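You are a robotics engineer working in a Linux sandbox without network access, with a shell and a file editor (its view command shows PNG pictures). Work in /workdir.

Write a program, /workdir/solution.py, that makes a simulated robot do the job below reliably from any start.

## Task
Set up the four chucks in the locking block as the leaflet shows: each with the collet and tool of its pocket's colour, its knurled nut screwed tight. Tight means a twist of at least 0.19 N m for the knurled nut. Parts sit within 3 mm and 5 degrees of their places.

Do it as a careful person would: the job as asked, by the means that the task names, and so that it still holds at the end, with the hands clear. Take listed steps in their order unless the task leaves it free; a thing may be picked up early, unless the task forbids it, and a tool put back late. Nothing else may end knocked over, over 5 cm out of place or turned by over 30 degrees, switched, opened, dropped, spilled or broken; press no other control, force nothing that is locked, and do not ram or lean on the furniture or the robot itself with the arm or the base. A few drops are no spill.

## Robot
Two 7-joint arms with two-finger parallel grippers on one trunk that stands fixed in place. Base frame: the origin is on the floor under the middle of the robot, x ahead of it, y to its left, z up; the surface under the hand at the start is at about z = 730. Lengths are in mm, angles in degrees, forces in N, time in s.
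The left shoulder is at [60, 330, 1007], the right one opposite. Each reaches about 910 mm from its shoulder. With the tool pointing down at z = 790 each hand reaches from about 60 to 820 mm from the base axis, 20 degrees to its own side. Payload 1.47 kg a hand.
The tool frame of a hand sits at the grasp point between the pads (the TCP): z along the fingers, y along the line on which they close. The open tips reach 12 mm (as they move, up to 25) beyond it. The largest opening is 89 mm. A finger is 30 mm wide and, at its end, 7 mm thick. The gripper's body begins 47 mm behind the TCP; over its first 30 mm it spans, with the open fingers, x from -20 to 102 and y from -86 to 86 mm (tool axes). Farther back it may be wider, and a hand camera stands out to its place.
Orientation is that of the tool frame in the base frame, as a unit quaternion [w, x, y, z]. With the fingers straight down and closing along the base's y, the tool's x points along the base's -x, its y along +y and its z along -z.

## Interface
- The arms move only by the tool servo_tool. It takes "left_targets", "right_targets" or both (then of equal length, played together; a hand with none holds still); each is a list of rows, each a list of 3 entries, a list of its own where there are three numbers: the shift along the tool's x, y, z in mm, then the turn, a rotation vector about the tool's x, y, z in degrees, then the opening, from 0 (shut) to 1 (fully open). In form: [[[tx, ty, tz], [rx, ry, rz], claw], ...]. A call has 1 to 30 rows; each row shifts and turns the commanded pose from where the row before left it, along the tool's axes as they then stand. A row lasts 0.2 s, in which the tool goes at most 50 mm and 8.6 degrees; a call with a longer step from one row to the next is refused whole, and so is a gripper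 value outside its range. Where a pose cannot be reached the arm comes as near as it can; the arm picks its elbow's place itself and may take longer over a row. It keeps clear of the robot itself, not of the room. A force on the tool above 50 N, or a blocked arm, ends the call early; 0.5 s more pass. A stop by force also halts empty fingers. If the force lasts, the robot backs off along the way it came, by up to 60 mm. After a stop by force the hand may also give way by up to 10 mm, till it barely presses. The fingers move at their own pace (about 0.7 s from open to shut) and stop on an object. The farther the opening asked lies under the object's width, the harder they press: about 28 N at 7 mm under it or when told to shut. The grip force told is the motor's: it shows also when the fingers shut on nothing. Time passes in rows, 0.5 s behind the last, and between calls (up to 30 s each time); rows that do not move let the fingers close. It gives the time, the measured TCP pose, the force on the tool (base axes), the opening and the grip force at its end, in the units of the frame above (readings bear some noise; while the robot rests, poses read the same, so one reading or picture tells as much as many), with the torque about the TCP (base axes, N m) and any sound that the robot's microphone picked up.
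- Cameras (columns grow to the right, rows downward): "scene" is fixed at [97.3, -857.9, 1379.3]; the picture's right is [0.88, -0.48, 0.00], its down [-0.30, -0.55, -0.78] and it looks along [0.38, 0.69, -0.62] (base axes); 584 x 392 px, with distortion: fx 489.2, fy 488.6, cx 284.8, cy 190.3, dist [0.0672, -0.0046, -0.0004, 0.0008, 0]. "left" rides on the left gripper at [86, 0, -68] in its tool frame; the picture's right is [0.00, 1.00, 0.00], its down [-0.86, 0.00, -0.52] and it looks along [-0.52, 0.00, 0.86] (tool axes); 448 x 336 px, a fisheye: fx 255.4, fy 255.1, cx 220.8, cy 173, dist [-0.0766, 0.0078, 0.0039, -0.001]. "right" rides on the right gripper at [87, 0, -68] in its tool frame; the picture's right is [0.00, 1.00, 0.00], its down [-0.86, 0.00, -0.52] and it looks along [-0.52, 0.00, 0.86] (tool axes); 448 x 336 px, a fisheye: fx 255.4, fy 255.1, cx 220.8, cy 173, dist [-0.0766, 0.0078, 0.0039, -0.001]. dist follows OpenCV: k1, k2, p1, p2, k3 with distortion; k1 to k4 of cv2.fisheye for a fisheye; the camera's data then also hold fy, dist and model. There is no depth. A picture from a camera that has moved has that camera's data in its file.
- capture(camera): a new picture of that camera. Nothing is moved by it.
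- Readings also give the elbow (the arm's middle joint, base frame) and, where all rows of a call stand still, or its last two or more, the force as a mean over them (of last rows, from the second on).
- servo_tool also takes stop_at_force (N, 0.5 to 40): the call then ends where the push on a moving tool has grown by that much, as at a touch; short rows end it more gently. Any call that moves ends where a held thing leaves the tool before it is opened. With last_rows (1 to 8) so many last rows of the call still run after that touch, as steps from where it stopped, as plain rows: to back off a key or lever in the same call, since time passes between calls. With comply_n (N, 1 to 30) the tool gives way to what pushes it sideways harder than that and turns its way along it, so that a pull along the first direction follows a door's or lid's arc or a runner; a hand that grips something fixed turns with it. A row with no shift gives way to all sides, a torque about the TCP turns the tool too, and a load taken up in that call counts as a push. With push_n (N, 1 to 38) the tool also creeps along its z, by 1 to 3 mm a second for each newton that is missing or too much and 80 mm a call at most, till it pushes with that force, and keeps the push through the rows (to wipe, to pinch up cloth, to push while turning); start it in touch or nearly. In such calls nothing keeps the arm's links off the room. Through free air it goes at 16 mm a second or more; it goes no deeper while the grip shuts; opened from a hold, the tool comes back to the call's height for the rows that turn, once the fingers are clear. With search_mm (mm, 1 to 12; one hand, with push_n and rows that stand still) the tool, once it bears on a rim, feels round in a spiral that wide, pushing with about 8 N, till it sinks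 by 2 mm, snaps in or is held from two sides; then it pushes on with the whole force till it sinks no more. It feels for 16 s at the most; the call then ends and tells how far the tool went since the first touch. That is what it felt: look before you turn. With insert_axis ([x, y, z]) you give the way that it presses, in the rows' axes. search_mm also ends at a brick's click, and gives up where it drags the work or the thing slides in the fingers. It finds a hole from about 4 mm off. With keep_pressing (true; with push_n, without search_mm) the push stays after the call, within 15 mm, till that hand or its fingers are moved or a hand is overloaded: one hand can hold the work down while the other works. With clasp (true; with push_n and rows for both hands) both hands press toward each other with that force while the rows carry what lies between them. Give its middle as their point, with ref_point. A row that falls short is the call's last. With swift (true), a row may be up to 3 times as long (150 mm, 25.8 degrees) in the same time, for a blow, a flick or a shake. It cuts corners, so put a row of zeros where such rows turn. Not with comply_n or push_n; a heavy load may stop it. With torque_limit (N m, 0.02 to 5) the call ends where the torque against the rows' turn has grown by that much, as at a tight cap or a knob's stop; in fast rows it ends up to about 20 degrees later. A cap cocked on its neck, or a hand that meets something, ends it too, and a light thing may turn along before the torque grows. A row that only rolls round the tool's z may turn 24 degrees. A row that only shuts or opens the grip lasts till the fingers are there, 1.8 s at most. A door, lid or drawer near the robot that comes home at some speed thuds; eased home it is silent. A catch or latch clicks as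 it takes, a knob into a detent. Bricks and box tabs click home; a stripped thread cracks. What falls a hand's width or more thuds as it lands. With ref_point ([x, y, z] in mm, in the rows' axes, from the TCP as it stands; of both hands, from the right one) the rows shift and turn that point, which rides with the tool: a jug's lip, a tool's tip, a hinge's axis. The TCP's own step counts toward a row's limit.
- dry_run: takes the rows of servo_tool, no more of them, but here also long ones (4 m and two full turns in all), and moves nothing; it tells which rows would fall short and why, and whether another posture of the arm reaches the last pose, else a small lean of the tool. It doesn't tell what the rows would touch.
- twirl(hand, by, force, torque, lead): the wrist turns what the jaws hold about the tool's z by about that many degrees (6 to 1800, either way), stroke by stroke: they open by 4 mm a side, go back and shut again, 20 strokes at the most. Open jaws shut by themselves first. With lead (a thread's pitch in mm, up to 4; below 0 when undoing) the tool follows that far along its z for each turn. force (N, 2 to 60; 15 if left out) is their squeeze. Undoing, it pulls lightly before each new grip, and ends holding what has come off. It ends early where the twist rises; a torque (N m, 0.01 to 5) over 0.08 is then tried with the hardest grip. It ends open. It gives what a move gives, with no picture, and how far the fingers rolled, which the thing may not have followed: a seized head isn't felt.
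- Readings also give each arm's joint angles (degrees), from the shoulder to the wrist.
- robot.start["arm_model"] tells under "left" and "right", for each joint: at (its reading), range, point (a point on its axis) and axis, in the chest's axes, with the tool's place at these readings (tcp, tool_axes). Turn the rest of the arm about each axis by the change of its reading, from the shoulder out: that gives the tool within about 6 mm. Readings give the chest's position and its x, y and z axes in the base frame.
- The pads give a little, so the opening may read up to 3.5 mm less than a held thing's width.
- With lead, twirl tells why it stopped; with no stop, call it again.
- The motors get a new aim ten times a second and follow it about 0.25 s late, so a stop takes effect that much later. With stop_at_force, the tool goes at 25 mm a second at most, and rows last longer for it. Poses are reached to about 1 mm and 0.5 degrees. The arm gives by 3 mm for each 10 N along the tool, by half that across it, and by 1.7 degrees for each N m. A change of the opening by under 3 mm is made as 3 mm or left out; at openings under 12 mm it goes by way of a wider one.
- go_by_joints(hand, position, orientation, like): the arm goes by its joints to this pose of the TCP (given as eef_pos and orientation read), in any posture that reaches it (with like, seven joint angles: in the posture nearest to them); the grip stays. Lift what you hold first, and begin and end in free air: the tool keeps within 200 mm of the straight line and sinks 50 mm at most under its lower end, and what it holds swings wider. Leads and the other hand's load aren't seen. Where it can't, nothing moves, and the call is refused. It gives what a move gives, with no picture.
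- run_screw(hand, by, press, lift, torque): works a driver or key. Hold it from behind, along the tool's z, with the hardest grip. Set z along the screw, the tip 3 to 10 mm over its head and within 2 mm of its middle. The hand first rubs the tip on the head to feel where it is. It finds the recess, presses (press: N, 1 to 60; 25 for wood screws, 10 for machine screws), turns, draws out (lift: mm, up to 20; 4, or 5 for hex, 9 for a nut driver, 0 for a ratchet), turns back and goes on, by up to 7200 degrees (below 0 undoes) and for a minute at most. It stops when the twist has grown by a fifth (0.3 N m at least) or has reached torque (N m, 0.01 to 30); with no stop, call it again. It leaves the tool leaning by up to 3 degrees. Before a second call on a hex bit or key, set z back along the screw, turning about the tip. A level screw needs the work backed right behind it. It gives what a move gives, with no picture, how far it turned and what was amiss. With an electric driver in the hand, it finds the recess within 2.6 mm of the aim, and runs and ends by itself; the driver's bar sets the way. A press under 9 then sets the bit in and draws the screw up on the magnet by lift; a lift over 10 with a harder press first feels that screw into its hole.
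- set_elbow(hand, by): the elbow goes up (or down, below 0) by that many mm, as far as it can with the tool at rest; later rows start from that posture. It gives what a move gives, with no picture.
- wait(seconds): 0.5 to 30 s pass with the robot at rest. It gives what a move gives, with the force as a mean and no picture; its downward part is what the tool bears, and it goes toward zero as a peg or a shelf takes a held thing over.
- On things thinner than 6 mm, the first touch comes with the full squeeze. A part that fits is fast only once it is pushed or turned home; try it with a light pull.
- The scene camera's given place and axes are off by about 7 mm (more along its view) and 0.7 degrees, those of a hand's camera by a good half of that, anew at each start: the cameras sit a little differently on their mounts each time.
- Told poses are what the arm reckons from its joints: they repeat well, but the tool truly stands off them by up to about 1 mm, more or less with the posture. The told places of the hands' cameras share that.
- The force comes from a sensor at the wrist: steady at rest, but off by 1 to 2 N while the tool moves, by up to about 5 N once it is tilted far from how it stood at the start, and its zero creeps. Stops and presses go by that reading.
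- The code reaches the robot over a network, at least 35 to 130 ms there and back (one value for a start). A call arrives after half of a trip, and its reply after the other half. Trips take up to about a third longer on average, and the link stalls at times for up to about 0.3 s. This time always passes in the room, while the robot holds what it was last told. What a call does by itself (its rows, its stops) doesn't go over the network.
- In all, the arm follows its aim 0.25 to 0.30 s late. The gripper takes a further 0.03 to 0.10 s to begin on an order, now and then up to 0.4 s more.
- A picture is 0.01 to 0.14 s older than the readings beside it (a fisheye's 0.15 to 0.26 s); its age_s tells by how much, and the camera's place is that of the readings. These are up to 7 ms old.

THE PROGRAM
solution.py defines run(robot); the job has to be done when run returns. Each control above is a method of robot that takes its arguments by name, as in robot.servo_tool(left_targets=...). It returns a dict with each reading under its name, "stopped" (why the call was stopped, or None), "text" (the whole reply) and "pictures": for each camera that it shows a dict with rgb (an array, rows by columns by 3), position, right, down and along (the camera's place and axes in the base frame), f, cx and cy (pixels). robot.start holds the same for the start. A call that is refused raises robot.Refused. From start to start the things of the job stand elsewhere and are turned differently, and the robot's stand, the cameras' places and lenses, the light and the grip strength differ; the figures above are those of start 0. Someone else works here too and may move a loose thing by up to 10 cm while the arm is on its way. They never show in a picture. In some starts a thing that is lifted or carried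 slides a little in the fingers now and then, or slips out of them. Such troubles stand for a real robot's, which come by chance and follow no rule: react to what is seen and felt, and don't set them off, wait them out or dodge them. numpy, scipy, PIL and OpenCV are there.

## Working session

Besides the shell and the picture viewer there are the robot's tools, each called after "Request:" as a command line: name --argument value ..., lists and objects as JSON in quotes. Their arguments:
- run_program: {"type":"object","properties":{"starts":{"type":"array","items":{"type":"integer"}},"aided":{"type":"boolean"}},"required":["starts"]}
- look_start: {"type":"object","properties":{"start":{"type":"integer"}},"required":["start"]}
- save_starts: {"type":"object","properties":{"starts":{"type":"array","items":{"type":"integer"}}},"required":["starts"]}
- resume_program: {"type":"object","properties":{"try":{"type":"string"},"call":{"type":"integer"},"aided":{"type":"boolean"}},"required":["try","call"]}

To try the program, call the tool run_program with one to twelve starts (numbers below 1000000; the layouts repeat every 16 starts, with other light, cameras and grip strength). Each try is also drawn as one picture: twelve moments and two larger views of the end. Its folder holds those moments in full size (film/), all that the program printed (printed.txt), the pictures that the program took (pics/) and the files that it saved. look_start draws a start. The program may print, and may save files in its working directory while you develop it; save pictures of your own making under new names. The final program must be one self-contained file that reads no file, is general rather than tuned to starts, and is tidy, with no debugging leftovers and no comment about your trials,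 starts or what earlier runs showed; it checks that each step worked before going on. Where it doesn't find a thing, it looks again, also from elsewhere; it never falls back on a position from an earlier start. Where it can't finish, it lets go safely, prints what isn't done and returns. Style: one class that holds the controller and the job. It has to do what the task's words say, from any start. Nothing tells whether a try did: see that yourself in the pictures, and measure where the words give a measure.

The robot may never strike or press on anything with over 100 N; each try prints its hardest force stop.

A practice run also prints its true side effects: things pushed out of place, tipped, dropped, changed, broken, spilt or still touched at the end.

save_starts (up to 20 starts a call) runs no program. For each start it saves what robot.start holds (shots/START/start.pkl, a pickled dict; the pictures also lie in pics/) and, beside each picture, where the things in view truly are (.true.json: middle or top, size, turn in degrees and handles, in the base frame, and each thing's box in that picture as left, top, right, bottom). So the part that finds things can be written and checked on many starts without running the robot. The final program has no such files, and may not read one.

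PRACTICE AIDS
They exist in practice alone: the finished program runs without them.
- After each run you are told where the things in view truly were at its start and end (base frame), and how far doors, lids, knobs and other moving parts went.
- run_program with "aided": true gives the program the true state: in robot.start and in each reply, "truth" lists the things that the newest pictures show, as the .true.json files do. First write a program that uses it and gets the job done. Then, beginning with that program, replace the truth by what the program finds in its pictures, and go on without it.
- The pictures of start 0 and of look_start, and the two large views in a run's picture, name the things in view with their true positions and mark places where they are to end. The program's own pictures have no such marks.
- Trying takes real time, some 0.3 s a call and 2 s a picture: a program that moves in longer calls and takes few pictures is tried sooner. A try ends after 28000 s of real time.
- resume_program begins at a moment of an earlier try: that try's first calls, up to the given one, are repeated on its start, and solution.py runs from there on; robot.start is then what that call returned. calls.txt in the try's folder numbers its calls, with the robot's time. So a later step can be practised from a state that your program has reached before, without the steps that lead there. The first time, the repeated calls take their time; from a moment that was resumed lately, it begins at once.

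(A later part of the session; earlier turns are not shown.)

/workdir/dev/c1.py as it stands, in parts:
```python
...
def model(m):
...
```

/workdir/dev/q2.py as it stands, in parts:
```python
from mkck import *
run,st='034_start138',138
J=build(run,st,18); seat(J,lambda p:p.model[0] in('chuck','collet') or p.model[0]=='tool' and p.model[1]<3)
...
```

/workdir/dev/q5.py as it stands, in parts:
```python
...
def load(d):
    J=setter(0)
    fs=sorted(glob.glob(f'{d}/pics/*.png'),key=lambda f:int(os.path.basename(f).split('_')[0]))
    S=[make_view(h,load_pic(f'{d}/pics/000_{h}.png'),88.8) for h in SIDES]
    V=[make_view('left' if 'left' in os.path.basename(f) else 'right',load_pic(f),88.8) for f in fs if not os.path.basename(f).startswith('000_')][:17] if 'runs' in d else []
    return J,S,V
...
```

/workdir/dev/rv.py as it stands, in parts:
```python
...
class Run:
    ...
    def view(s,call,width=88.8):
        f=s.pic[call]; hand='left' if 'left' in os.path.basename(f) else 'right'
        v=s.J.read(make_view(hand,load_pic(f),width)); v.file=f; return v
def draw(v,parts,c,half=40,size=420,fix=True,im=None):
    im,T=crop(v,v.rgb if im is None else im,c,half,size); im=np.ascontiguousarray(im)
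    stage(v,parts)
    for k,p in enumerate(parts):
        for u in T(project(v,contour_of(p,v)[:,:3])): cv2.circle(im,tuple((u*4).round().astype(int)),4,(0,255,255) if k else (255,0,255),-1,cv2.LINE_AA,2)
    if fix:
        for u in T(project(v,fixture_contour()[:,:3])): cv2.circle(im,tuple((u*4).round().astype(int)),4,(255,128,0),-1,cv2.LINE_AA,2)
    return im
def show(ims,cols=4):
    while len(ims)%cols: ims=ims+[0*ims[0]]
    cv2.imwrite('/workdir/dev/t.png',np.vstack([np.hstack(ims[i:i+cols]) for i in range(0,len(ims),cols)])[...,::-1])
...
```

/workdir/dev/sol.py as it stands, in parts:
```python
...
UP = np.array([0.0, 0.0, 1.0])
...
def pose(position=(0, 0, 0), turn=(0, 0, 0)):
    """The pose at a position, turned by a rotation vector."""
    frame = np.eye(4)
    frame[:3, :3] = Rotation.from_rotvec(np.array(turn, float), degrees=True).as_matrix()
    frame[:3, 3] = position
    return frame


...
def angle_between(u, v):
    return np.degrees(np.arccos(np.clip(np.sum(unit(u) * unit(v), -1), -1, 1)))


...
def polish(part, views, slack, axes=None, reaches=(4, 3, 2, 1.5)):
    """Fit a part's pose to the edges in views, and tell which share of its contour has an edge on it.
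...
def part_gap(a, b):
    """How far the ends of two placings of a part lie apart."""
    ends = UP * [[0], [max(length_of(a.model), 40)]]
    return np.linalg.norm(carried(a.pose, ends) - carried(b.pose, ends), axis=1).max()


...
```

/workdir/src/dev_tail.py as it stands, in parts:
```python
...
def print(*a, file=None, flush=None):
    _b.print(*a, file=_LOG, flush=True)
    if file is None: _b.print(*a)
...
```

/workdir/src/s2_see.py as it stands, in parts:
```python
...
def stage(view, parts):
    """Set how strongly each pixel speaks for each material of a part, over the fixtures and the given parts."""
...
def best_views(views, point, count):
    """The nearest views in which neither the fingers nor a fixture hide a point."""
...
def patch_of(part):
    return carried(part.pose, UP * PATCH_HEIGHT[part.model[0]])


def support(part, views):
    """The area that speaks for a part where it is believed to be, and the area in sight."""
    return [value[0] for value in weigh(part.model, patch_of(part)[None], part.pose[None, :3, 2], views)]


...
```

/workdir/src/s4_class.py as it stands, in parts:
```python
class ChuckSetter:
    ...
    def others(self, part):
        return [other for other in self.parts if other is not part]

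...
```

Request:
run_program --starts '[133,138,121,127]' --aided true

```text
start 133: the program ran to its end; ended at 1470 s after 811 calls; force stops 0; side effects: none; picture: runs/037_start133/film.png
truly, at the start (base frame, mm): collet chuck middle [456.0, 295.0, 788.0], turned 177.0 degrees; red collet middle [641.0, 273.0, 759.0], turned 119.0 degrees; twist drill middle [679.0, -225.0, 788.0], turned -90.0 degrees; collet chuck middle [753.0, 436.0, 788.0], turned -159.0 degrees; yellow collet middle [450.0, 26.0, 759.0], turned 39.0 degrees; reamer middle [679.0, -275.0, 789.0], turned -90.0 degrees; collet chuck middle [497.0, 103.0, 788.0], turned 74.0 degrees; green collet middle [551.0, 99.0, 759.0], turned 90.0 degrees; edge finder middle [679.0, -175.0, 781.0], turned -90.0 degrees; collet chuck middle [433.0, 474.0, 776.0], turned 143.0 degrees; blue collet middle [751.0, 351.0, 759.0], turned -142.0 degrees; spot drill middle [679.0, -125.0, 783.0], turned -90.0 degrees; knurled nut middle [530.0, 37.0, 753.0], turned -105.0 degrees; knurled nut middle [746.0, 41.0, 753.0], turned -165.0 degrees; knurled nut middle [751.0, -183.0, 753.0], turned -159.0 degrees; knurled nut middle [595.0, -271.0, 753.0], turned -112.0 degrees
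truly, at the end (base frame, mm): collet chuck middle [639.0, -33.0, 794.0], turned 92.0 degrees; red collet middle [639.0, 193.0, 835.0], turned 34.0 degrees; twist drill middle [639.0, 193.0, 864.0], turned -62.0 degrees; collet chuck middle [639.0, 117.0, 794.0], turned -89.0 degrees; yellow collet middle [640.0, 117.0, 835.0], turned 38.0 degrees; reamer middle [639.0, 117.0, 865.0], turned -61.0 degrees; collet chuck middle [639.0, 192.0, 794.0], turned 92.0 degrees; green collet middle [639.0, 43.0, 835.0], turned 127.0 degrees; edge finder middle [639.0, 43.0, 857.0], turned -75.0 degrees; collet chuck middle [639.0, 42.0, 794.0], turned 92.0 degrees; blue collet middle [639.0, -32.0, 835.0], turned -172.0 degrees; spot drill middle [638.0, -32.0, 859.0], turned -73.0 degrees; knurled nut middle [639.0, 192.0, 841.0], turned -65.0 degrees; knurled nut middle [639.0, 117.0, 841.0], turned -166.0 degrees; knurled nut middle [639.0, -33.0, 841.0], turned -143.0 degrees; knurled nut middle [639.0, 42.0, 841.0], turned -97.0 degrees
Trouble: there is no clear way for the right hand
Trouble: there is no clear way for the right hand
Trouble: there is no clear way for the right hand
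   #759 STOP twirl: the twist at the wrist rose to the torque asked for
   #778 STOP twirl: the twist at the wrist rose to the torque asked for
   #792 STOP twirl: the twist at the wrist rose to the torque asked for
   #806 STOP twirl: the twist at the wrist rose to the torque asked for
All four chucks are set up and their nuts are tight.
real 947 s

start 138: the program ran to its end; ended at 1470 s after 807 calls; force stops 0; side effects: none; picture: runs/037_start138/film.png
truly, at the start (base frame, mm): collet chuck middle [424.0, 15.0, 788.0], turned -70.0 degrees; red collet middle [533.0, 270.0, 759.0], turned -103.0 degrees; twist drill middle [579.0, -425.0, 788.0], turned -90.0 degrees; collet chuck middle [628.0, 292.0, 776.0], turned -11.0 degrees; yellow collet middle [460.0, -103.0, 759.0], turned 94.0 degrees; reamer middle [579.0, -475.0, 789.0], turned -90.0 degrees; collet chuck middle [645.0, 22.0, 788.0], turned -141.0 degrees; green collet middle [370.0, 271.0, 759.0], turned 100.0 degrees; edge finder middle [579.0, -375.0, 781.0], turned -90.0 degrees; collet chuck middle [657.0, 202.0, 788.0], turned 144.0 degrees; blue collet middle [649.0, -71.0, 759.0], turned 119.0 degrees; spot drill middle [579.0, -325.0, 783.0], turned -90.0 degrees; knurled nut middle [444.0, -514.0, 753.0], turned -147.0 degrees; knurled nut middle [378.0, -127.0, 753.0], turned 119.0 degrees; knurled nut middle [666.0, -387.0, 753.0], turned -116.0 degrees; knurled nut middle [384.0, -331.0, 753.0], turned -162.0 degrees
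truly, at the end (base frame, mm): collet chuck middle [539.0, -7.0, 794.0], turned -88.0 degrees; red collet middle [539.0, -7.0, 835.0], turned -61.0 degrees; twist drill middle [539.0, -7.0, 864.0], turned -60.0 degrees; collet chuck middle [539.0, -82.0, 794.0], turned -89.0 degrees; yellow collet middle [539.0, -82.0, 835.0], turned 62.0 degrees; reamer middle [539.0, -82.0, 865.0], turned -60.0 degrees; collet chuck middle [539.0, -232.0, 794.0], turned -89.0 degrees; green collet middle [539.0, -157.0, 835.0], turned 66.0 degrees; edge finder middle [539.0, -158.0, 857.0], turned -78.0 degrees; collet chuck middle [539.0, -157.0, 794.0], turned 92.0 degrees; blue collet middle [539.0, -232.0, 835.0], turned 123.0 degrees; spot drill middle [539.0, -232.0, 859.0], turned -90.0 degrees; knurled nut middle [539.0, -157.0, 841.0], turned -119.0 degrees; knurled nut middle [539.0, -82.0, 841.0], turned 122.0 degrees; knurled nut middle [539.0, -7.0, 841.0], turned -86.0 degrees; knurled nut middle [539.0, -232.0, 841.0], turned -147.0 degrees
Trouble: the nut is no longer where it was
   #757 STOP twirl: the twist at the wrist rose to the torque asked for
   #775 STOP twirl: the twist at the wrist rose to the torque asked for
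   #789 STOP twirl: the twist at the wrist rose to the torque asked for
   #803 STOP twirl: the twist at the wrist rose to the torque asked for
All four chucks are set up and their nuts are tight.
real 951 s

start 121: the program ran to its end; ended at 1556 s after 876 calls; force stops 0; side effects: none; picture: runs/037_start121/film.png
truly, at the start (base frame, mm): collet chuck middle [516.0, 24.0, 788.0], turned -41.0 degrees; red collet middle [458.0, -45.0, 759.0], turned 119.0 degrees; twist drill middle [679.0, -375.0, 788.0], turned -90.0 degrees; collet chuck middle [759.0, 260.0, 788.0], turned -45.0 degrees; yellow collet middle [691.0, 345.0, 747.0], turned -152.0 degrees; reamer middle [679.0, -425.0, 789.0], turned -90.0 degrees; collet chuck middle [549.0, 319.0, 788.0], turned -117.0 degrees; green collet middle [434.0, 151.0, 747.0], turned -25.0 degrees; edge finder middle [679.0, -325.0, 781.0], turned -90.0 degrees; collet chuck middle [719.0, 47.0, 788.0], turned -94.0 degrees; blue collet middle [528.0, 184.0, 759.0], turned -50.0 degrees; spot drill middle [679.0, -275.0, 783.0], turned -90.0 degrees; knurled nut middle [543.0, -107.0, 753.0], turned 143.0 degrees; knurled nut middle [506.0, -412.0, 753.0], turned -150.0 degrees; knurled nut middle [596.0, -478.0, 750.0], turned -25.0 degrees; knurled nut middle [454.0, -243.0, 753.0], turned 150.0 degrees
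truly, at the end (base frame, mm): collet chuck middle [639.0, -183.0, 794.0], turned -88.0 degrees; red collet middle [640.0, 42.0, 835.0], turned 130.0 degrees; twist drill middle [640.0, 42.0, 864.0], turned -62.0 degrees; collet chuck middle [639.0, -108.0, 794.0], turned -92.0 degrees; yellow collet middle [640.0, -32.0, 835.0], turned 174.0 degrees; reamer middle [640.0, -32.0, 865.0], turned -76.0 degrees; collet chuck middle [639.0, 42.0, 794.0], turned -88.0 degrees; green collet middle [639.0, -107.0, 835.0], turned -35.0 degrees; edge finder middle [639.0, -108.0, 857.0], turned -75.0 degrees; collet chuck middle [639.0, -33.0, 794.0], turned -88.0 degrees; blue collet middle [639.0, -182.0, 835.0], turned -50.0 degrees; spot drill middle [639.0, -182.0, 859.0], turned -90.0 degrees; knurled nut middle [639.0, -108.0, 841.0], turned 75.0 degrees; knurled nut middle [639.0, -183.0, 841.0], turned -135.0 degrees; knurled nut middle [639.0, 42.0, 841.0], turned 76.0 degrees; knurled nut middle [639.0, -33.0, 841.0], turned 165.0 degrees
Trouble: the yellow collet is no longer where it was
Trouble: there is no clear way for the right hand
   #828 STOP twirl: the twist at the wrist rose to the torque asked for
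   #840 STOP twirl: the twist at the wrist rose to the torque asked for
   #855 STOP twirl: the twist at the wrist rose to the torque asked for
   #871 STOP twirl: the twist at the wrist rose to the torque asked for
All four chucks are set up and their nuts are tight.
real 997 s

start 127: the program ran to its end; ended at 1653 s after 998 calls; force stops 0; side effects: none; picture: runs/037_start127/film.png
truly, at the start (base frame, mm): collet chuck middle [746.0, 51.0, 788.0], turned -14.0 degrees; red collet middle [563.0, -67.0, 759.0], turned -103.0 degrees; twist drill middle [679.0, -425.0, 788.0], turned -90.0 degrees; collet chuck middle [459.0, 99.0, 788.0], turned -136.0 degrees; yellow collet middle [765.0, 226.0, 759.0], turned 83.0 degrees; reamer middle [679.0, -475.0, 789.0], turned -90.0 degrees; collet chuck middle [589.0, 125.0, 791.0], turned -90.0 degrees; green collet middle [694.0, 265.0, 759.0], turned 30.0 degrees; edge finder middle [679.0, -375.0, 781.0], turned -90.0 degrees; collet chuck middle [746.0, 131.0, 788.0], turned -132.0 degrees; blue collet middle [519.0, -34.0, 759.0], turned -16.0 degrees; spot drill middle [679.0, -325.0, 783.0], turned -90.0 degrees; knurled nut middle [537.0, -156.0, 753.0], turned -128.0 degrees; knurled nut middle [435.0, -45.0, 748.0], turned -18.0 degrees; knurled nut middle [681.0, -535.0, 748.0], turned 105.0 degrees; knurled nut middle [456.0, -513.0, 750.0], turned -46.0 degrees
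truly, at the end (base frame, mm): collet chuck middle [639.0, -158.0, 794.0], turned -88.0 degrees; twist drill middle [640.0, -8.0, 864.0], turned -64.0 degrees; collet chuck middle [639.0, -83.0, 794.0], turned -92.0 degrees; yellow collet middle [639.0, -83.0, 835.0], turned 67.0 degrees; reamer middle [639.0, -83.0, 865.0], turned -63.0 degrees; collet chuck middle [589.0, 125.0, 791.0], turned -90.0 degrees; green collet middle [640.0, -158.0, 835.0], turned 72.0 degrees; edge finder middle [640.0, -158.0, 857.0], turned -75.0 degrees; collet chuck middle [639.0, -8.0, 794.0], turned -91.0 degrees; blue collet middle [519.0, -34.0, 759.0], turned -16.0 degrees; spot drill middle [679.0, -325.0, 783.0], turned -90.0 degrees; knurled nut middle [639.0, -158.0, 841.0], turned -177.0 degrees; knurled nut middle [639.0, -8.0, 841.0], turned 12.0 degrees; knurled nut middle [681.0, -535.0, 748.0], turned 105.0 degrees; knurled nut middle [639.0, -83.0, 841.0], turned 106.0 degrees
Trouble: the chuck is no longer where it was
Trouble: there is no clear way for the right hand
   #968 STOP twirl: the twist at the wrist rose to the torque asked for
   #978 STOP twirl: the twist at the wrist rose to the torque asked for
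   #993 STOP twirl: the twist at the wrist rose to the torque asked for
Not done: the blue pocket lacks its chuck, collet, tool, nut.
real 1021 s
```

```bash
cd /workdir/runs; grep -h "touch\|noway" 036_start138/log.txt | cut -c1-200; for s in 133 138 121 127; do echo == $s; grep "touch\|noway" 037_start$s/log.txt | cut -c1-260; done; echo; grep -v "swept\|checkpoint" 037_start127/log.txt | head -90 | cut -c1-170
```

```text
#19 t894 touch right [0.0, -112.5, 158.0] 4.741338955135802 [0.0, 0.3, 0.9]
#109 t1028 touch right [0.0, -112.5, 158.0] 4.841338955135825 [-0.1, 0.3, 0.7]
#233 t1207 touch right [0.0, -112.5, 158.0] 4.741338955135802 [-0.3, 0.8, 0.7]
== 133
#42 t66 touch left [0.0, 75.0, 54.0] -0.7169263939357506 [-0.2, -0.1, 0.2]
#87 t138 touch right [0.0, -75.0, 54.0] -0.08239281369685614 [-0.4, 0.1, 0.6]
#418 t606 noway right [[-0.867, -0.007, 0.499, -4.423], [-0.006, 1.0, 0.005, 112.142], [-0.499, 0.002, -0.867, 208.959], [0.0, 0.0, 0.0, 1.0]] [[1.0, -0.0, -0.0, 1.079], [-0.0, -1.0, 0.0, 112.699], [-0.0, 0.0, -1.0, 312.359], [0.0, 0.0, 0.0, 1.0]] [47.0, 53.5,
#462 t672 noway right [[0.837, 0.497, 0.231, -3.524], [0.478, -0.868, 0.135, 34.041], [0.267, -0.003, -0.964, 208.859], [0.0, 0.0, 0.0, 1.0]] [[1.0, -0.0, -0.0, 0.709], [-0.0, -1.0, 0.0, 36.824], [-0.0, 0.0, -1.0, 314.359], [0.0, 0.0, 0.0, 1.0]] [38.3, 42.8, 0
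#510 t740 noway right [[0.842, 0.491, 0.222, -2.619], [0.473, -0.871, 0.13, -39.161], [0.257, -0.004, -0.966, 194.159], [0.0, 0.0, 0.0, 1.0]] [[1.0, -0.0, -0.0, 1.063], [-0.0, -1.0, 0.0, -37.324], [-0.0, 0.0, -1.0, 298.359], [0.0, 0.0, 0.0, 1.0]] [32.2, 33.1, 
#573 t835 touch right [0.7, -112.3, 158.0] -0.10003658343134703 [-0.2, -0.7, -0.2]
== 138
#42 t68 touch left [0.0, 75.0, 54.0] -1.040954677525292 [-0.1, 0.2, 0.3]
#87 t136 touch right [0.0, -75.0, 54.0] -0.4051691437975933 [0.2, -0.1, 0.5]
#424 t607 touch right [1.1, 111.8, 168.0] -0.00021225618047537864 [0.2, 0.3, 0.8]
#468 t673 touch right [0.1, 37.2, 170.0] -0.20021225618040717 [0.1, 0.4, 0.9]
#514 t738 touch right [1.0, -38.1, 154.0] -0.40021225618045264 [0.4, 0.4, 0.5]
#564 t806 touch right [0.5, -112.5, 158.0] -0.10021225618038443 [0.2, 0.1, 1.1]
== 121
#42 t66 touch left [0.0, 75.0, 54.0] -0.6062891342128296 [0.0, 0.0, 0.4]
#87 t135 touch right [0.0, -75.0, 54.0] -0.20108223340889708 [0.0, -0.5, 0.3]
#491 t685 noway right [[0.843, 0.497, 0.208, -3.634], [0.482, -0.868, 0.121, 109.58], [0.241, -0.002, -0.971, 206.659], [0.0, 0.0, 0.0, 1.0]] [[1.0, -0.0, -0.0, 0.72], [-0.0, -1.0, 0.0, 112.311], [-0.0, 0.0, -1.0, 312.359], [0.0, 0.0, 0.0, 1.0]] [31.5, 33.1, 1
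#549 t772 touch right [0.1, 36.9, 170.0] -0.10008590420989094 [0.5, 0.0, 0.0]
#588 t829 touch right [-0.2, -37.2, 154.0] -0.10008590420989094 [0.1, -0.3, 0.5]
#628 t886 touch right [0.6, -112.0, 158.0] -0.10008590420989094 [-0.2, -0.4, -0.2]
== 127
#42 t68 touch left [0.0, 75.0, 54.0] -1.188232077285079 [-0.1, -0.2, 0.3]
#87 t136 touch right [0.0, -75.0, 54.0] -0.14364746028434183 [-0.1, 0.5, 0.3]
#714 t1025 noway right [[0.869, 0.494, 0.002, 1.813], [0.494, -0.869, -0.006, 112.019], [-0.002, 0.006, -1.0, 206.359], [0.0, 0.0, 0.0, 1.0]] [[1.0, -0.0, -0.0, 0.892], [-0.0, -1.0, 0.0, 112.114], [-0.0, 0.0, -1.0, 312.359], [0.0, 0.0, 0.0, 1.0]] [28.5, 42.7, 
#770 t1109 touch right [0.9, 37.3, 170.0] -0.20009700835998956 [0.0, 0.4, 0.2]
#816 t1172 touch right [0.4, -37.8, 154.0] -0.10009700836008051 [0.0, 0.7, 0.1]

#42 t68 touch left [0.0, 75.0, 54.0] -1.188232077285079 [-0.1, -0.2, 0.3]
#87 t136 touch right [0.0, -75.0, 54.0] -0.14364746028434183 [-0.1, 0.5, 0.3]
#89 t139 found chuck: [107. 251.  46.] err [0.2 0.2 0.1] tilt 0.0/0 spin 43.2 0.69 1240 1906
#89 t139 found chuck: [-180.  219.   46.] err [-0.1 -0.2  0.4] tilt 0.0/0 spin 47.2 0.65 890 1428
#89 t139 found chuck: [107. 171.  46.] err [0.2 0.1 0.2] tilt 0.0/0 spin -74.9 0.70 804 1635
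#89 t139 found nut: [-102.  -36.   11.] err [ 0.2 -0.3  0.2] tilt 0.0/0 0.80 884 1247
#89 t139 found nut: [-204.   75.    6.] err [ 0.3 -0.1  0.1] tilt 24.0/23 0.67 888 1321
#89 t139 found chuck: [  47. -392.  -20.] err [ -59.1 -563.   -66.1] tilt 102.6/0 spin -79.3 0.39 505 975
#89 t139 found nut: [-183. -394.    8.] err [ 0.5 -1.2  0.4] tilt 32.0/31 0.64 691 1273
#89 t139 found red collet: [-76.  53.  17.] err [ 0.2 -0.   0.3] tilt 0.0/0 0.76 509 600
#89 t139 found yellow collet: [126. 346.  17.] err [0.2 0.1 0.2] tilt 0.0/0 0.69 350 535
#89 t139 found blue collet: [-120.   86.   17.] err [ 0.2 -0.   0.3] tilt 0.0/0 0.75 328 441
#89 t139 found green collet: [ 55. 385.  17.] err [-0.1 -0.3  0.1] tilt 0.0/0 0.57 312 377
#89 t139 found nut: [-50. 246.  54.] err [154.2 170.3  47.7] tilt 26.8/23 0.36 254 700
#89 t139 found yellow tool: [  40. -356.   47.] err [ 0.8 -0.9  0.2] tilt 0.0/0 0.85 238 311
#89 t139 found blue tool: [  40. -205.   41.] err [ 0.5 -0.4 -0.1] tilt 0.0/0 0.75 187 324
#89 t139 found red tool: [  40. -306.   46.] err [ 0.7 -0.8  0.1] tilt 0.0/0 0.86 166 219
#89 t139 found green tool: [  40. -255.   39.] err [ 0.6 -0.7  0.1] tilt 0.0/0 0.88 168 336
site {'left': array([ 638.3, -121.1,  742.2]), 'right': array([ 639.2, -120.2,  742. ])} {'left': array([ 1. , -1.3, -6.8, -0.5, -0. ,  0.3]), 'right': array([-0.4,  2.7,
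#98 t182 seen chuck: [108. 251.  47.] err [-0.  -0.8  0.7] tilt 0.0/0 spin 0.2 0.80 796 1461
#98 t182 plan chuck: at [107.7 251.3  46.5] tilt 0 left cost 10 slant 15 open 52 -> [  0.  112.5   6. ] True
#104 t192 track chuck: mv [0.2 1.  0.1] rot [ 0. -0. -0.] err [-0.9 -1.3  0.8] tilt 0.0/0 spin -0.1 0.57 792 1519
#109 t198 track chuck: mv [0. 0. 0.] rot [-0.  0.  0.] err [-0.9 -1.3  0.8] tilt 0.0/0 spin -0.1 0.57 999 1620
#110 t199 shut chuck: w 32.0 g 28
#113 t201 hold chuck: mv [-0.4  0.1 -0.2] rot [ 0.2  0.  -0.5] err [-0.5 -1.1  1.3] tilt 0.1/0 spin 0.3 0.59
#118 t207 hold chuck: mv [ 0.  -0.2  0. ] rot [0.1 0.  0.7] err [-0.7 -0.7  1.4] tilt 0.2/0 spin -0.7 0.61
#118 t207 shift chuck: [-0.2  0.   0. ]
#122 t216 down chuck: (0, 0, 0) 0.5
#126 t221 check chuck: mv [-0.1  0.1  0.1] rot [ 0.3  0.2 -0. ] err [-0.9 -0.6  0.4] tilt 0.3/0 spin 0.1 0.64 443 1420
#135 t230 seen chuck: [-180.  219.   46.] err [-0.4 -0.9  0.7] tilt 0.0/0 spin 1.0 0.75 989 1583
#135 t230 plan chuck: at [-179.8  219.2   46.4] tilt 0 right cost 7 slant 0 open 52 -> [ 0.  37.5  6. ] True
#142 t243 track chuck: mv [ 0.3  0.2 -0. ] rot [ 0.  0. -0.] err [ 0.4 -0.5  0.5] tilt 0.0/0 spin 0.1 0.60 947 1478
#145 t246 track chuck: mv [ 0.1  0.2 -0. ] rot [ 0.   0.  -0.1] err [ 0.4 -0.7  0.5] tilt 0.0/0 spin 0.3 0.59 812 1297
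#146 t248 shut chuck: w 32.0 g 28
#149 t250 hold chuck: mv [-0.7 -0.3 -0.2] rot [ 0.4  0.  -0.3] err [ 0.2 -0.2  0.4] tilt 0.1/0 spin 0.5 0.65
#149 t250 drawn right [-179.8, 218.8, 118.3] 64.79788222845156
#155 t258 hold chuck: mv [-0. -0. -0.] rot [0.  0.  0.3] err [0.7 0.3 0.8] tilt 0.3/0 spin -0.4 0.62
#155 t258 shift chuck: [ 0.1 -0.2  0. ]
#161 t270 down chuck: (0, 0, 0) 0.4
#165 t275 check chuck: mv [ 0.4  0.1 -0.1] rot [ 0.2 -0.3  0.1] err [ 0.6 -0.7  0.4] tilt 0.3/0 spin -0.1 0.61 827 1513
#174 t287 seen chuck: [108. 171.  47.] err [-0.1 -0.9  0.8] tilt 0.0/0 spin 1.0 0.69 694 1475
#174 t287 plan chuck: at [107.5 171.2  46.6] tilt 0 left cost 11 slant 15 open 52 -> [  0.  -37.5   6. ] True
#180 t296 track chuck: mv [-0.1  0.1 -0. ] rot [-0. -0.  0.] err [-0.2 -1.   0.9] tilt 0.0/0 spin 0.2 0.63 813 1422
#183 t299 track chuck: mv [ 0. -0.  0.] rot [ 0.  -0.  -0.1] err [-0.2 -1.   0.9] tilt 0.0/0 spin 0.2 0.59 1129 1620
#185 t302 shut chuck: w 32.0 g 28
#188 t304 hold chuck: mv [0.4 0.1 0.2] rot [ 0.1 -0.  -0.2] err [ 0.1 -0.8  0.5] tilt 0.2/0 spin 0.4 0.60
#193 t312 hold chuck: mv [0. 0. 0.] rot [0.1 0.  0. ] err [-1.2 -1.   1.5] tilt 0.3/1 spin 0.1 0.60
#193 t312 shift chuck: [-0.4  0.   0. ]
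#197 t322 down chuck: (0, 0, 0) 0.2
#201 t326 check chuck: mv [-0.   0.1  0.5] rot [0.1 0.1 0.2] err [-1.  -0.7  0. ] tilt 0.1/0 spin -0.1 0.68 296 1420
#217 t351 found chuck: [  50. -400.  -23.] err [  50.8 -362.2  -75.2] tilt 30.5/0 spin -5.2 0.42 349 918
#217 t351 plan chuck: at [  50.1 -400.   -23.3] tilt 30 right cost 58 slant -15 open 52 -> [   0.  -112.5    6. ] True
#221 t363 track chuck: mv [0.2 0.  0.1] rot [-0.1 -0.2 -0. ] err [  50.8 -362.1  -75.3] tilt 30.2/0 spin 44.7 0.12 -396.57 1317
Trouble: the chuck is no longer where it was
#408 t620 seen red collet: [-76.  53.  17.] err [ 0.4 -0.3  0.3] tilt 0.0/0 0.68 484 584
#408 t620 plan red collet: at [-75.7  53.   17.3] tilt 0 right cost 8 slant 0 open 44 -> [  0.  112.5  76. ] True
#413 t628 track red collet: mv [-0.2  0.   0. ] rot [-0.  0. -0.] err [ 0.2 -0.4  0.3] tilt 0.0/0 0.64 330 679
#416 t631 track red collet: mv [ 0.  -0.1  0. ] rot [-0. -0. -0.] err [ 0.2 -0.3  0.3] tilt 0.0/0 0.67 303 568
#418 t634 shut red collet: w 23.2 g 28
#421 t636 hold red collet: mv [-0.1 -0.2 -0.1] rot [-0.  0.  0.] err [ 1.1 -0.5 -0.1] tilt 0.2/0 0.61
#426 t643 hold red collet: mv [-0.1 -0.1 -0.1] rot [-0.  0. -0.] err [ 0.5 -0.2 -0.2] tilt 0.4/0 0.68
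#426 t643 shift red collet: [ 0.2 -0.6  0. ]
#434 t654 down red collet: (0, 0, 0) 0.4
#438 t657 check red collet: mv [0.1 0.4 0.8] rot [0.1 0.1 0. ] err [-0.5 -0.6 -0.6] tilt 0.1/0 0.63 117 136
#527 t780 seen yellow collet: [127. 346.  17.] err [ 0.1 -0.7  0.5] tilt 0.0/0 0.66 424 606
#527 t780 plan yellow collet: at [126.8 346.4  17.2] tilt 0 left cost 10 slant 15 open 44 -> [ 0.  37.5 76. ] True
#533 t792 track yellow collet: mv [-0.6  0.2 -0.2] rot [-0.  0.  0.] err [-0.6 -0.8  0.5] tilt 0.0/0 0.71 462 597
#537 t796 track yellow collet: mv [0.1 0.3 0. ] rot [-0.  0.  0.] err [-0.5 -1.1  0.5] tilt 0.0/0 0.69 537 642
#538 t797 shut yellow collet: w 24.8 g 28
#541 t800 hold yellow collet: mv [0. 0. 0.] rot [0.3 0.  0.4] err [-0.3 -1.1  0.6] tilt 0.2/2 0.61
#546 t806 hold yellow collet: mv [0.  0.1 0. ] rot [0.2 0.  0.2] err [-1.  -0.8 -0.2] tilt 0.2/1 0.66
#546 t806 shift yellow collet: [0.2 0.1 0. ]
#552 t814 down yellow collet: (0, 0, 0) 3.0
#556 t818 check yellow collet: mv [-0.  -0.2  0.4] rot [-0.   0.1 -0. ] err [-1.3 -1.4  0. ] tilt 0.1/0 0.66 53 107
#565 t828 seen green collet: [ 55. 385.  17.] err [-0.3 -0.7  0.4] tilt 0.0/0 0.72 402 448
#565 t828 plan green collet: at [ 55.4 385.4  17.2] tilt 0 left cost 15 slant 15 open 44 -> [  0.  -37.5  76. ] True
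#570 t839 track green collet: mv [0.1 0.4 0. ] rot [-0. -0.  0.] err [-0.7 -0.8  0.4] tilt 0.0/0 0.63 457 501
#574 t844 track green collet: mv [-0.2  0.3 -0.1] rot [ 0. -0. -0.] err [-0.9 -0.6  0.4] tilt 0.0/0 0.67 351 450
#575 t845 shut green collet: w 23.2 g 28
#578 t848 hold green collet: mv [-0.1  0.1 -0.1] rot [-0.1  0.  -0.2] err [-1.  -1.3  0.7] tilt 0.1/1 0.54
#583 t856 hold green collet: mv [-0.  -0.2 -0. ] rot [0. 0. 0.] err [-0.7 -0.8  0.7] tilt 0.2/0 0.61
#583 t856 shift green collet: [-0.4 -0.2  0. ]
#592 t867 down green collet: (0, 0, 0) 3.4
#596 t870 check green collet: mv [ 0.1 -0.2  0.3] rot [-0.3  0.1 -0.1] err [-0.8 -0.8  0.1] tilt 0.4/0 0.52 74 88
#686 t989 seen red tool: [  40. -305.   46.] err [ 0.4 -0.3  0.1] tilt 0.0/0 0.83 97 166
#686 t989 plan red tool: at [  40.  -305.1   46. ] tilt 0 right cost 8 slant 0 open 26 -> [  0.  112.5  76. ] True
#691 t995 track red tool: mv [-0.2  0.  -0. ] rot [-0.  0. -0.] err [ 0.2 -0.3  0.1] tilt 0.0/0 0.65 138 177
#694 t999 track red tool: mv [0.5 0.  0. ] rot [ 0. -0. -0.] err [ 0.7 -0.4  0.1] tilt 0.0/0 0.67 149 226
#695 t1000 shut red tool: w 6.0 g 27
#698 t1003 hold red tool: mv [-0.  -0.5 -0. ] rot [0.2 0.  0. ] err [ 1.3  0.3 -0.2] tilt 0.2/0 0.73
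```

```bash
cd /workdir/runs && grep -v "swept\|checkpoint" 036_start138/log.txt | head -30 | cut -c1-170; grep -h "^site" 037_start138/log.txt | cut -c1-100; cd ../dev; cat > q7.py <<'EOF'
from rv import *
for r in pickle.load(open('/workdir/runs/036_start138/rec.pkl','rb')):
    if r['model']==('tool',3): print(r['tag'],r['pic'],r['true'])
R=Run('034_start138'); J=R.J; p=[p for p in J.parts if p.model==('tool',3)][0]
ims=[]; cs=sorted(R.pic)
pick=[]
for c in cs:
    if c<590: continue
    v=R.view(c); d=np.linalg.norm(v.eye[:3,3]-patch_of(p)); a=angle_between(v.eye[:3,3]-patch_of(p),UP)
    if d<260 and a>25 and best_views([v],patch_of(p)+20*UP,1): pick.append((c,v))
print([c for c,v in pick])
for c,v in pick[:3]+pick[3:-5:max(1,len(pick[3:-5])//4)][:4]+pick[-5:]:
    im=draw(v,[p],patch_of(p)+10*UP,40,300,fix=False); cv2.putText(im,str(c),(5,20),0,.7,(255,255,0),2); ims.append(im)
show(ims,6)
EOF
OMP_NUM_THREADS=1 python3 q7.py
```

```text
#8 t870 seen blue tool: [   1. -110.  117.] err [-1.9 -0.4 -4.9] tilt 0.0/3 0.38 105 236
#14 t878 found blue tool: [   1. -112.  105.] err [ -1.7  -2.4 -16.9] tilt 6.3/3 0.46 65 199
#19 t894 touch right [0.0, -112.5, 158.0] 4.741338955135802 [0.0, 0.3, 0.9]
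#46 t928 found blue tool: [   2. -110.  105.] err [  1.5   0.  -16.8] tilt 2.0/3 0.62 43 216
#60 t947 found blue tool: [   3. -109.  128.] err [0.1 0.1 5.7] tilt 177.6/3 0.63 89 371
#73 t965 found blue tool: [   3. -109.  128.] err [2.3 0.2 5.7] tilt 177.6/3 0.63 89 371
#87 t986 found blue tool: [   3. -110.  122.] err [-0.2  0.  -0.2] tilt 3.0/3 0.61 131 367
#102 t1006 found blue tool: [   3. -110.  122.] err [ 2.   0.1 -0.2] tilt 3.0/3 0.61 131 367
#109 t1028 touch right [0.0, -112.5, 158.0] 4.841338955135825 [-0.1, 0.3, 0.7]
#123 t1043 found blue tool: [   4. -111.  106.] err [  0.6  -2.  -16.4] tilt 4.8/3 0.57 38 191
#136 t1060 found blue tool: [   2. -111.  105.] err [  1.1  -1.7 -16.7] tilt 4.6/3 0.58 53 202
#150 t1079 found blue tool: [   3. -110.  128.] err [ 0.1 -0.4  5.7] tilt 176.3/3 0.64 93 389
#163 t1096 found blue tool: [   3. -110.  128.] err [ 2.2 -0.3  5.8] tilt 176.3/3 0.66 103 382
#177 t1119 found blue tool: [   3. -110.  122.] err [-0.2 -0.4 -0.4] tilt 3.3/3 0.62 137 349
#190 t1138 found blue tool: [   3. -110.  122.] err [ 1.9 -0.3 -0.4] tilt 3.3/3 0.62 137 349
#199 t1156 seen nut: [-161.   -8.   11.] err [0.1 0.1 0.3] tilt 0.0/0 0.85 977 1328
#199 t1156 plan nut: at [-160.9   -7.5   11.3] tilt 0 right cost 2 slant 0 open 61 -> [  0.  -37.5  93. ] True
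#204 t1164 track nut: mv [ 0.1 -0.  -0. ] rot [ 0. -0.  0.] err [0.2 0.1 0.3] tilt 0.0/0 0.63 1118 1394
#207 t1167 track nut: mv [-0.3  0.3 -0. ] rot [-0.  0.  0.] err [ 0.1 -0.2  0.3] tilt 0.0/0 0.57 1326 1446
#209 t1170 shut nut: w 42.0 g 28
#212 t1172 hold nut: mv [-0.2  0.5 -0.2] rot [-0.  0. -0.] err [0.7 0.9 1. ] tilt 0.2/0 0.43
#217 t1179 hold nut: mv [-0.1  0.1 -0.1] rot [ 0.  0. -0.] err [1.1 0.2 0.8] tilt 0.2/0 0.50
#217 t1179 shift nut: [ 1.  -0.7  0. ]
#224 t1190 down nut: (0, 0, 0) 0.1
#228 t1194 check nut: mv [ 0.  -0.7 -0.4] rot [-0.1  0.1  0. ] err [ 0.6 -0.   0.6] tilt 0.2/0 0.52 761 1124
#233 t1207 touch right [0.0, -112.5, 158.0] 4.741338955135802 [-0.3, 0.8, 0.7]
#247 t1224 found blue tool: [   3. -110.  122.] err [-0.4 -0.2  0.2] tilt 4.3/3 0.57 139 276
#260 t1239 found blue tool: [   3. -110.  122.] err [ 2.  -0.2 -0.3] tilt 3.5/3 0.61 140 288
#274 t1258 found blue tool: [   3. -110.  122.] err [-0.2 -0.4 -0.1] tilt 3.5/3 0.63 178 342
#287 t1275 found blue tool: [   3. -110.  122.] err [ 2.  -0.3  0. ] tilt 3.4/3 0.64 178 348
site {'left': array([ 540.8, -119.3,  742.2]), 'right': array([ 539.1, -119.5,  741.9])} {'left': ar
seen (8, 'right') {'name': 'spot drill', 'centre': [542.0, -229.0, 864.0], 'size': [12.0, 12.0, 82.0], 'yaw': -91.0, 'tilt': 3, 'foot_top_z': [823.0, 905.0]}
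found (14, 'right') {'name': 'spot drill', 'centre': [542.0, -229.0, 864.0], 'size': [12.0, 12.0, 82.0], 'yaw': -91.0, 'tilt': 3, 'foot_top_z': [823.0, 905.0]}
found (46, 'left') {'name': 'spot drill', 'centre': [542.0, -229.0, 864.0], 'size': [12.0, 12.0, 82.0], 'yaw': -91.0, 'tilt': 3, 'foot_top_z': [823.0, 905.0]}
found (60, 'right') {'name': 'spot drill', 'centre': [542.0, -229.0, 864.0], 'size': [12.0, 12.0, 82.0], 'yaw': -91.0, 'tilt': 3, 'foot_top_z': [823.0, 905.0]}
found (73, 'left') {'name': 'spot drill', 'centre': [542.0, -229.0, 864.0], 'size': [12.0, 12.0, 82.0], 'yaw': -91.0, 'tilt': 3, 'foot_top_z': [823.0, 905.0]}
found (87, 'right') {'name': 'spot drill', 'centre': [542.0, -229.0, 864.0], 'size': [12.0, 12.0, 82.0], 'yaw': -91.0, 'tilt': 3, 'foot_top_z': [823.0, 905.0]}
found (102, 'left') {'name': 'spot drill', 'centre': [542.0, -229.0, 864.0], 'size': [12.0, 12.0, 82.0], 'yaw': -91.0, 'tilt': 3, 'foot_top_z': [823.0, 905.0]}
found (123, 'right') {'name': 'spot drill', 'centre': [542.0, -229.0, 864.0], 'size': [12.0, 12.0, 82.0], 'yaw': -91.0, 'tilt': 3, 'foot_top_z': [823.0, 905.0]}
found (136, 'left') {'name': 'spot drill', 'centre': [542.0, -229.0, 864.0], 'size': [12.0, 12.0, 82.0], 'yaw': -91.0, 'tilt': 3, 'foot_top_z': [823.0, 905.0]}
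found (150, 'right') {'name': 'spot drill', 'centre': [542.0, -229.0, 864.0], 'size': [12.0, 12.0, 82.0], 'yaw': -91.0, 'tilt': 3, 'foot_top_z': [823.0, 905.0]}
found (163, 'left') {'name': 'spot drill', 'centre': [542.0, -229.0, 864.0], 'size': [12.0, 12.0, 82.0], 'yaw': -91.0, 'tilt': 3, 'foot_top_z': [823.0, 905.0]}
found (177, 'right') {'name': 'spot drill', 'centre': [542.0, -229.0, 864.0], 'size': [12.0, 12.0, 82.0], 'yaw': -91.0, 'tilt': 3, 'foot_top_z': [823.0, 905.0]}
found (190, 'left') {'name': 'spot drill', 'centre': [542.0, -229.0, 864.0], 'size': [12.0, 12.0, 82.0], 'yaw': -91.0, 'tilt': 3, 'foot_top_z': [823.0, 905.0]}
found (247, 'right') {'name': 'spot drill', 'centre': [542.0, -229.0, 864.0], 'size': [12.0, 12.0, 82.0], 'yaw': -91.0, 'tilt': 3, 'foot_top_z': [823.0, 905.0]}
found (260, 'left') {'name': 'spot drill', 'centre': [542.0, -229.0, 864.0], 'size': [12.0, 12.0, 82.0], 'yaw': -91.0, 'tilt': 3, 'foot_top_z': [823.0, 905.0]}
found (274, 'right') {'name': 'spot drill', 'centre': [542.0, -229.0, 864.0], 'size': [12.0, 12.0, 82.0], 'yaw': -91.0, 'tilt': 3, 'foot_top_z': [823.0, 905.0]}
found (287, 'left') {'name': 'spot drill', 'centre': [542.0, -229.0, 864.0], 'size': [12.0, 12.0, 82.0], 'yaw': -91.0, 'tilt': 3, 'foot_top_z': [823.0, 905.0]}
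found (301, 'right') {'name': 'spot drill', 'centre': [542.0, -229.0, 864.0], 'size': [12.0, 12.0, 82.0], 'yaw': -91.0, 'tilt': 3, 'foot_top_z': [823.0, 905.0]}
found (301, 'right') {'name': 'spot drill', 'centre': [542.0, -229.0, 864.0], 'size': [12.0, 12.0, 82.0], 'yaw': -91.0, 'tilt': 3, 'foot_top_z': [823.0, 905.0]}
found (314, 'left') {'name': 'spot drill', 'centre': [542.0, -229.0, 864.0], 'size': [12.0, 12.0, 82.0], 'yaw': -91.0, 'tilt': 3, 'foot_top_z': [823.0, 905.0]}
[594, 605, 624, 630, 636, 639, 651, 676, 703, 745, 769, 796, 843, 867, 894, 981, 990, 1014, 1025]
```

View /workdir/dev/t.png

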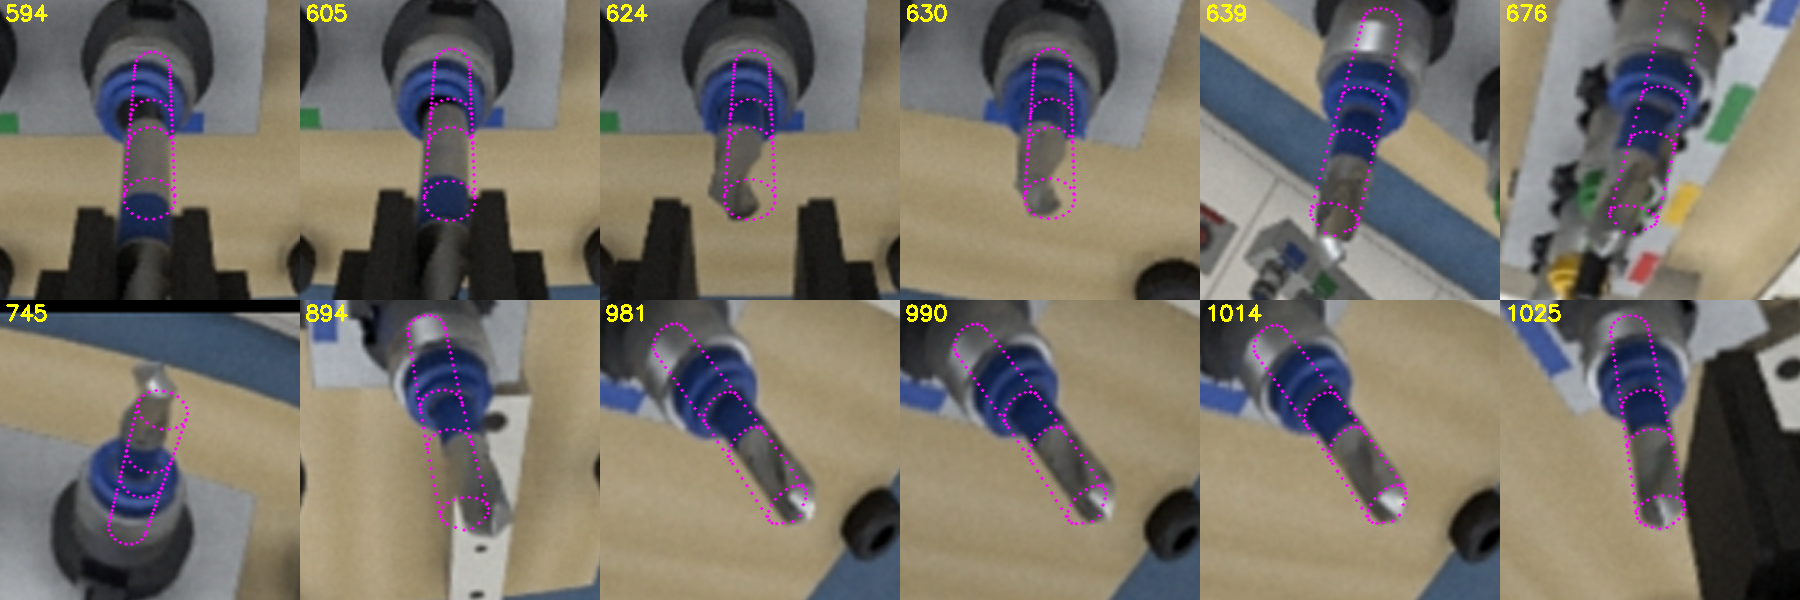

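```bash
cd /workdir/dev; cat > q8.py <<'EOF'
from rv import *
R=Run('034_start138'); J=R.J; p=[p for p in J.parts if p.model==('collet',3)][0]; ch=J.stacks[3][0]
J.parts=[q for q in J.parts if q.model[0]!='tool']
ims=[]; cs=sorted(R.pic); pick=[]
for c in cs:
    if c<250 or c>600: continue
    v=R.view(c); d=np.linalg.norm(v.eye[:3,3]-patch_of(p)); a=angle_between(v.eye[:3,3]-patch_of(p),UP)
    if d<270 and best_views([v],patch_of(p),1):
        stage(v,J.others(p)); fit,share=polish(p, [v], (0.4, 0.4, 3, 1, 1, 1), reaches=(6, 4, 3, 2))
        f2,s2=polish(p, [v], (2, 2, 3, 4, 4, 0), reaches=(6, 4, 3, 2))
        print(c,v.hand,'gap %.1f share %.2f'%(part_gap(fit,p),share),np.round(support(fit,[v])),(fit.pose-p.pose)[:3,3],'| %.2f'%s2,patch_of(f2)-patch_of(p),angle_between(f2.pose[:3,2],UP).round(1))
        im=draw(v,[p,ch],patch_of(p),32,300,fix=False); cv2.putText(im,str(c),(5,20),0,.7,(255,255,0),2); ims.append(im)
show(ims[-18:],6)
EOF
OMP_NUM_THREADS=1 python3 q8.py; grep -h "down.*collet" ../runs/0{29,30,37}*/log.txt | awk '{print $NF}' | sort -n | awk '{printf "%s ", $1} END {print ""}'
```

```text
275 right gap 3.0 share 0.22 [-102.  104.] [ 0.12  0.03 -3.01] | 0.28 [ 0.88  1.06 -0.83] 0.3
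300 right gap 0.4 share 0.21 [ -6. 107.] [ 0.02 -0.12 -0.36] | 0.30 [-0.2   1.6   1.01] 5.7
310 right gap 0.4 share 0.26 [-13. 123.] [-0.07  0.14  0.32] | 0.43 [0.73 2.55 3.29] 5.4
338 right gap 3.0 share 0.48 [151. 206.] [ 0.42 -0.22  2.97] | 0.54 [ 1.04 -0.48  3.07] 1.0
351 right gap 3.4 share 0.43 [118. 153.] [ 0.49 -0.06  3.31] | 0.51 [ 1.18 -0.66  2.77] 3.2
442 left gap 0.4 share 0.31 [-33. 111.] [ 0.03 -0.1  -0.31] | 0.29 [0.12 0.19 0.31] 8.2
450 left gap 0.4 share 0.30 [-31. 119.] [ 0.02 -0.12  0.32] | 0.30 [0.11 0.23 0.49] 7.9
516 right gap 1.4 share 0.55 [112. 144.] [ 0.29 -0.22  1.29] | 0.58 [ 0.7  -0.14  1.61] 1.3
527 right gap 1.7 share 0.52 [105. 144.] [ 0.34 -0.26  1.63] | 0.55 [ 0.7  -0.34  1.76] 0.8
544 right gap 5.3 share 0.37 [120. 287.] [ 0.12 -0.09  5.26] | 0.49 [2.08 2.99 4.16] 4.8
552 right gap 5.5 share 0.34 [142. 260.] [ 0.07 -0.09  5.46] | 0.37 [1.99 2.82 4.8 ] 4.5
557 right gap 0.6 share 0.58 [ 90. 122.] [-0.19  0.11  0.44] | 0.67 [0.54 1.29 2.18] 2.6
567 right gap 0.6 share 0.56 [ 90. 135.] [-0.14  0.08  0.55] | 0.50 [0.29 0.66 1.89] 2.0
576 right gap 2.3 share 0.28 [ 96. 168.] [-0.08 -0.03  2.28] | 0.33 [1.85 0.12 0.96] 2.1
594 right gap 2.2 share 0.32 [-27.  78.] [ 0.03 -0.02 -2.22] | 0.28 [ 2.42 -1.11 -1.06] 1.8
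-0.8 -0.7 -0.6 -0.5 -0.3 -0.1 0.1 0.3 0.4 0.4 0.4 0.5 0.5 0.6 0.6 0.6 0.6 0.7 0.7 0.7 0.8 0.8 0.8 0.8 0.8 0.9 0.9 0.9 1.0 1.0 1.0 1.0 1.0 1.1 1.1 1.1 1.1 1.2 1.2 1.2 1.2 1.2 1.3 1.3 1.3 1.4 1.4 1.4 1.5 1.5 1.5 1.5 1.6 1.6 1.6 1.7 1.7 1.8 1.8 1.9 1.9 1.9 1.9 2.0 2.0 2.1 2.2 2.2 2.2 2.5 2.6 2.6 2.7 2.8 3.0 3.2 3.2 3.4 3.7 
```

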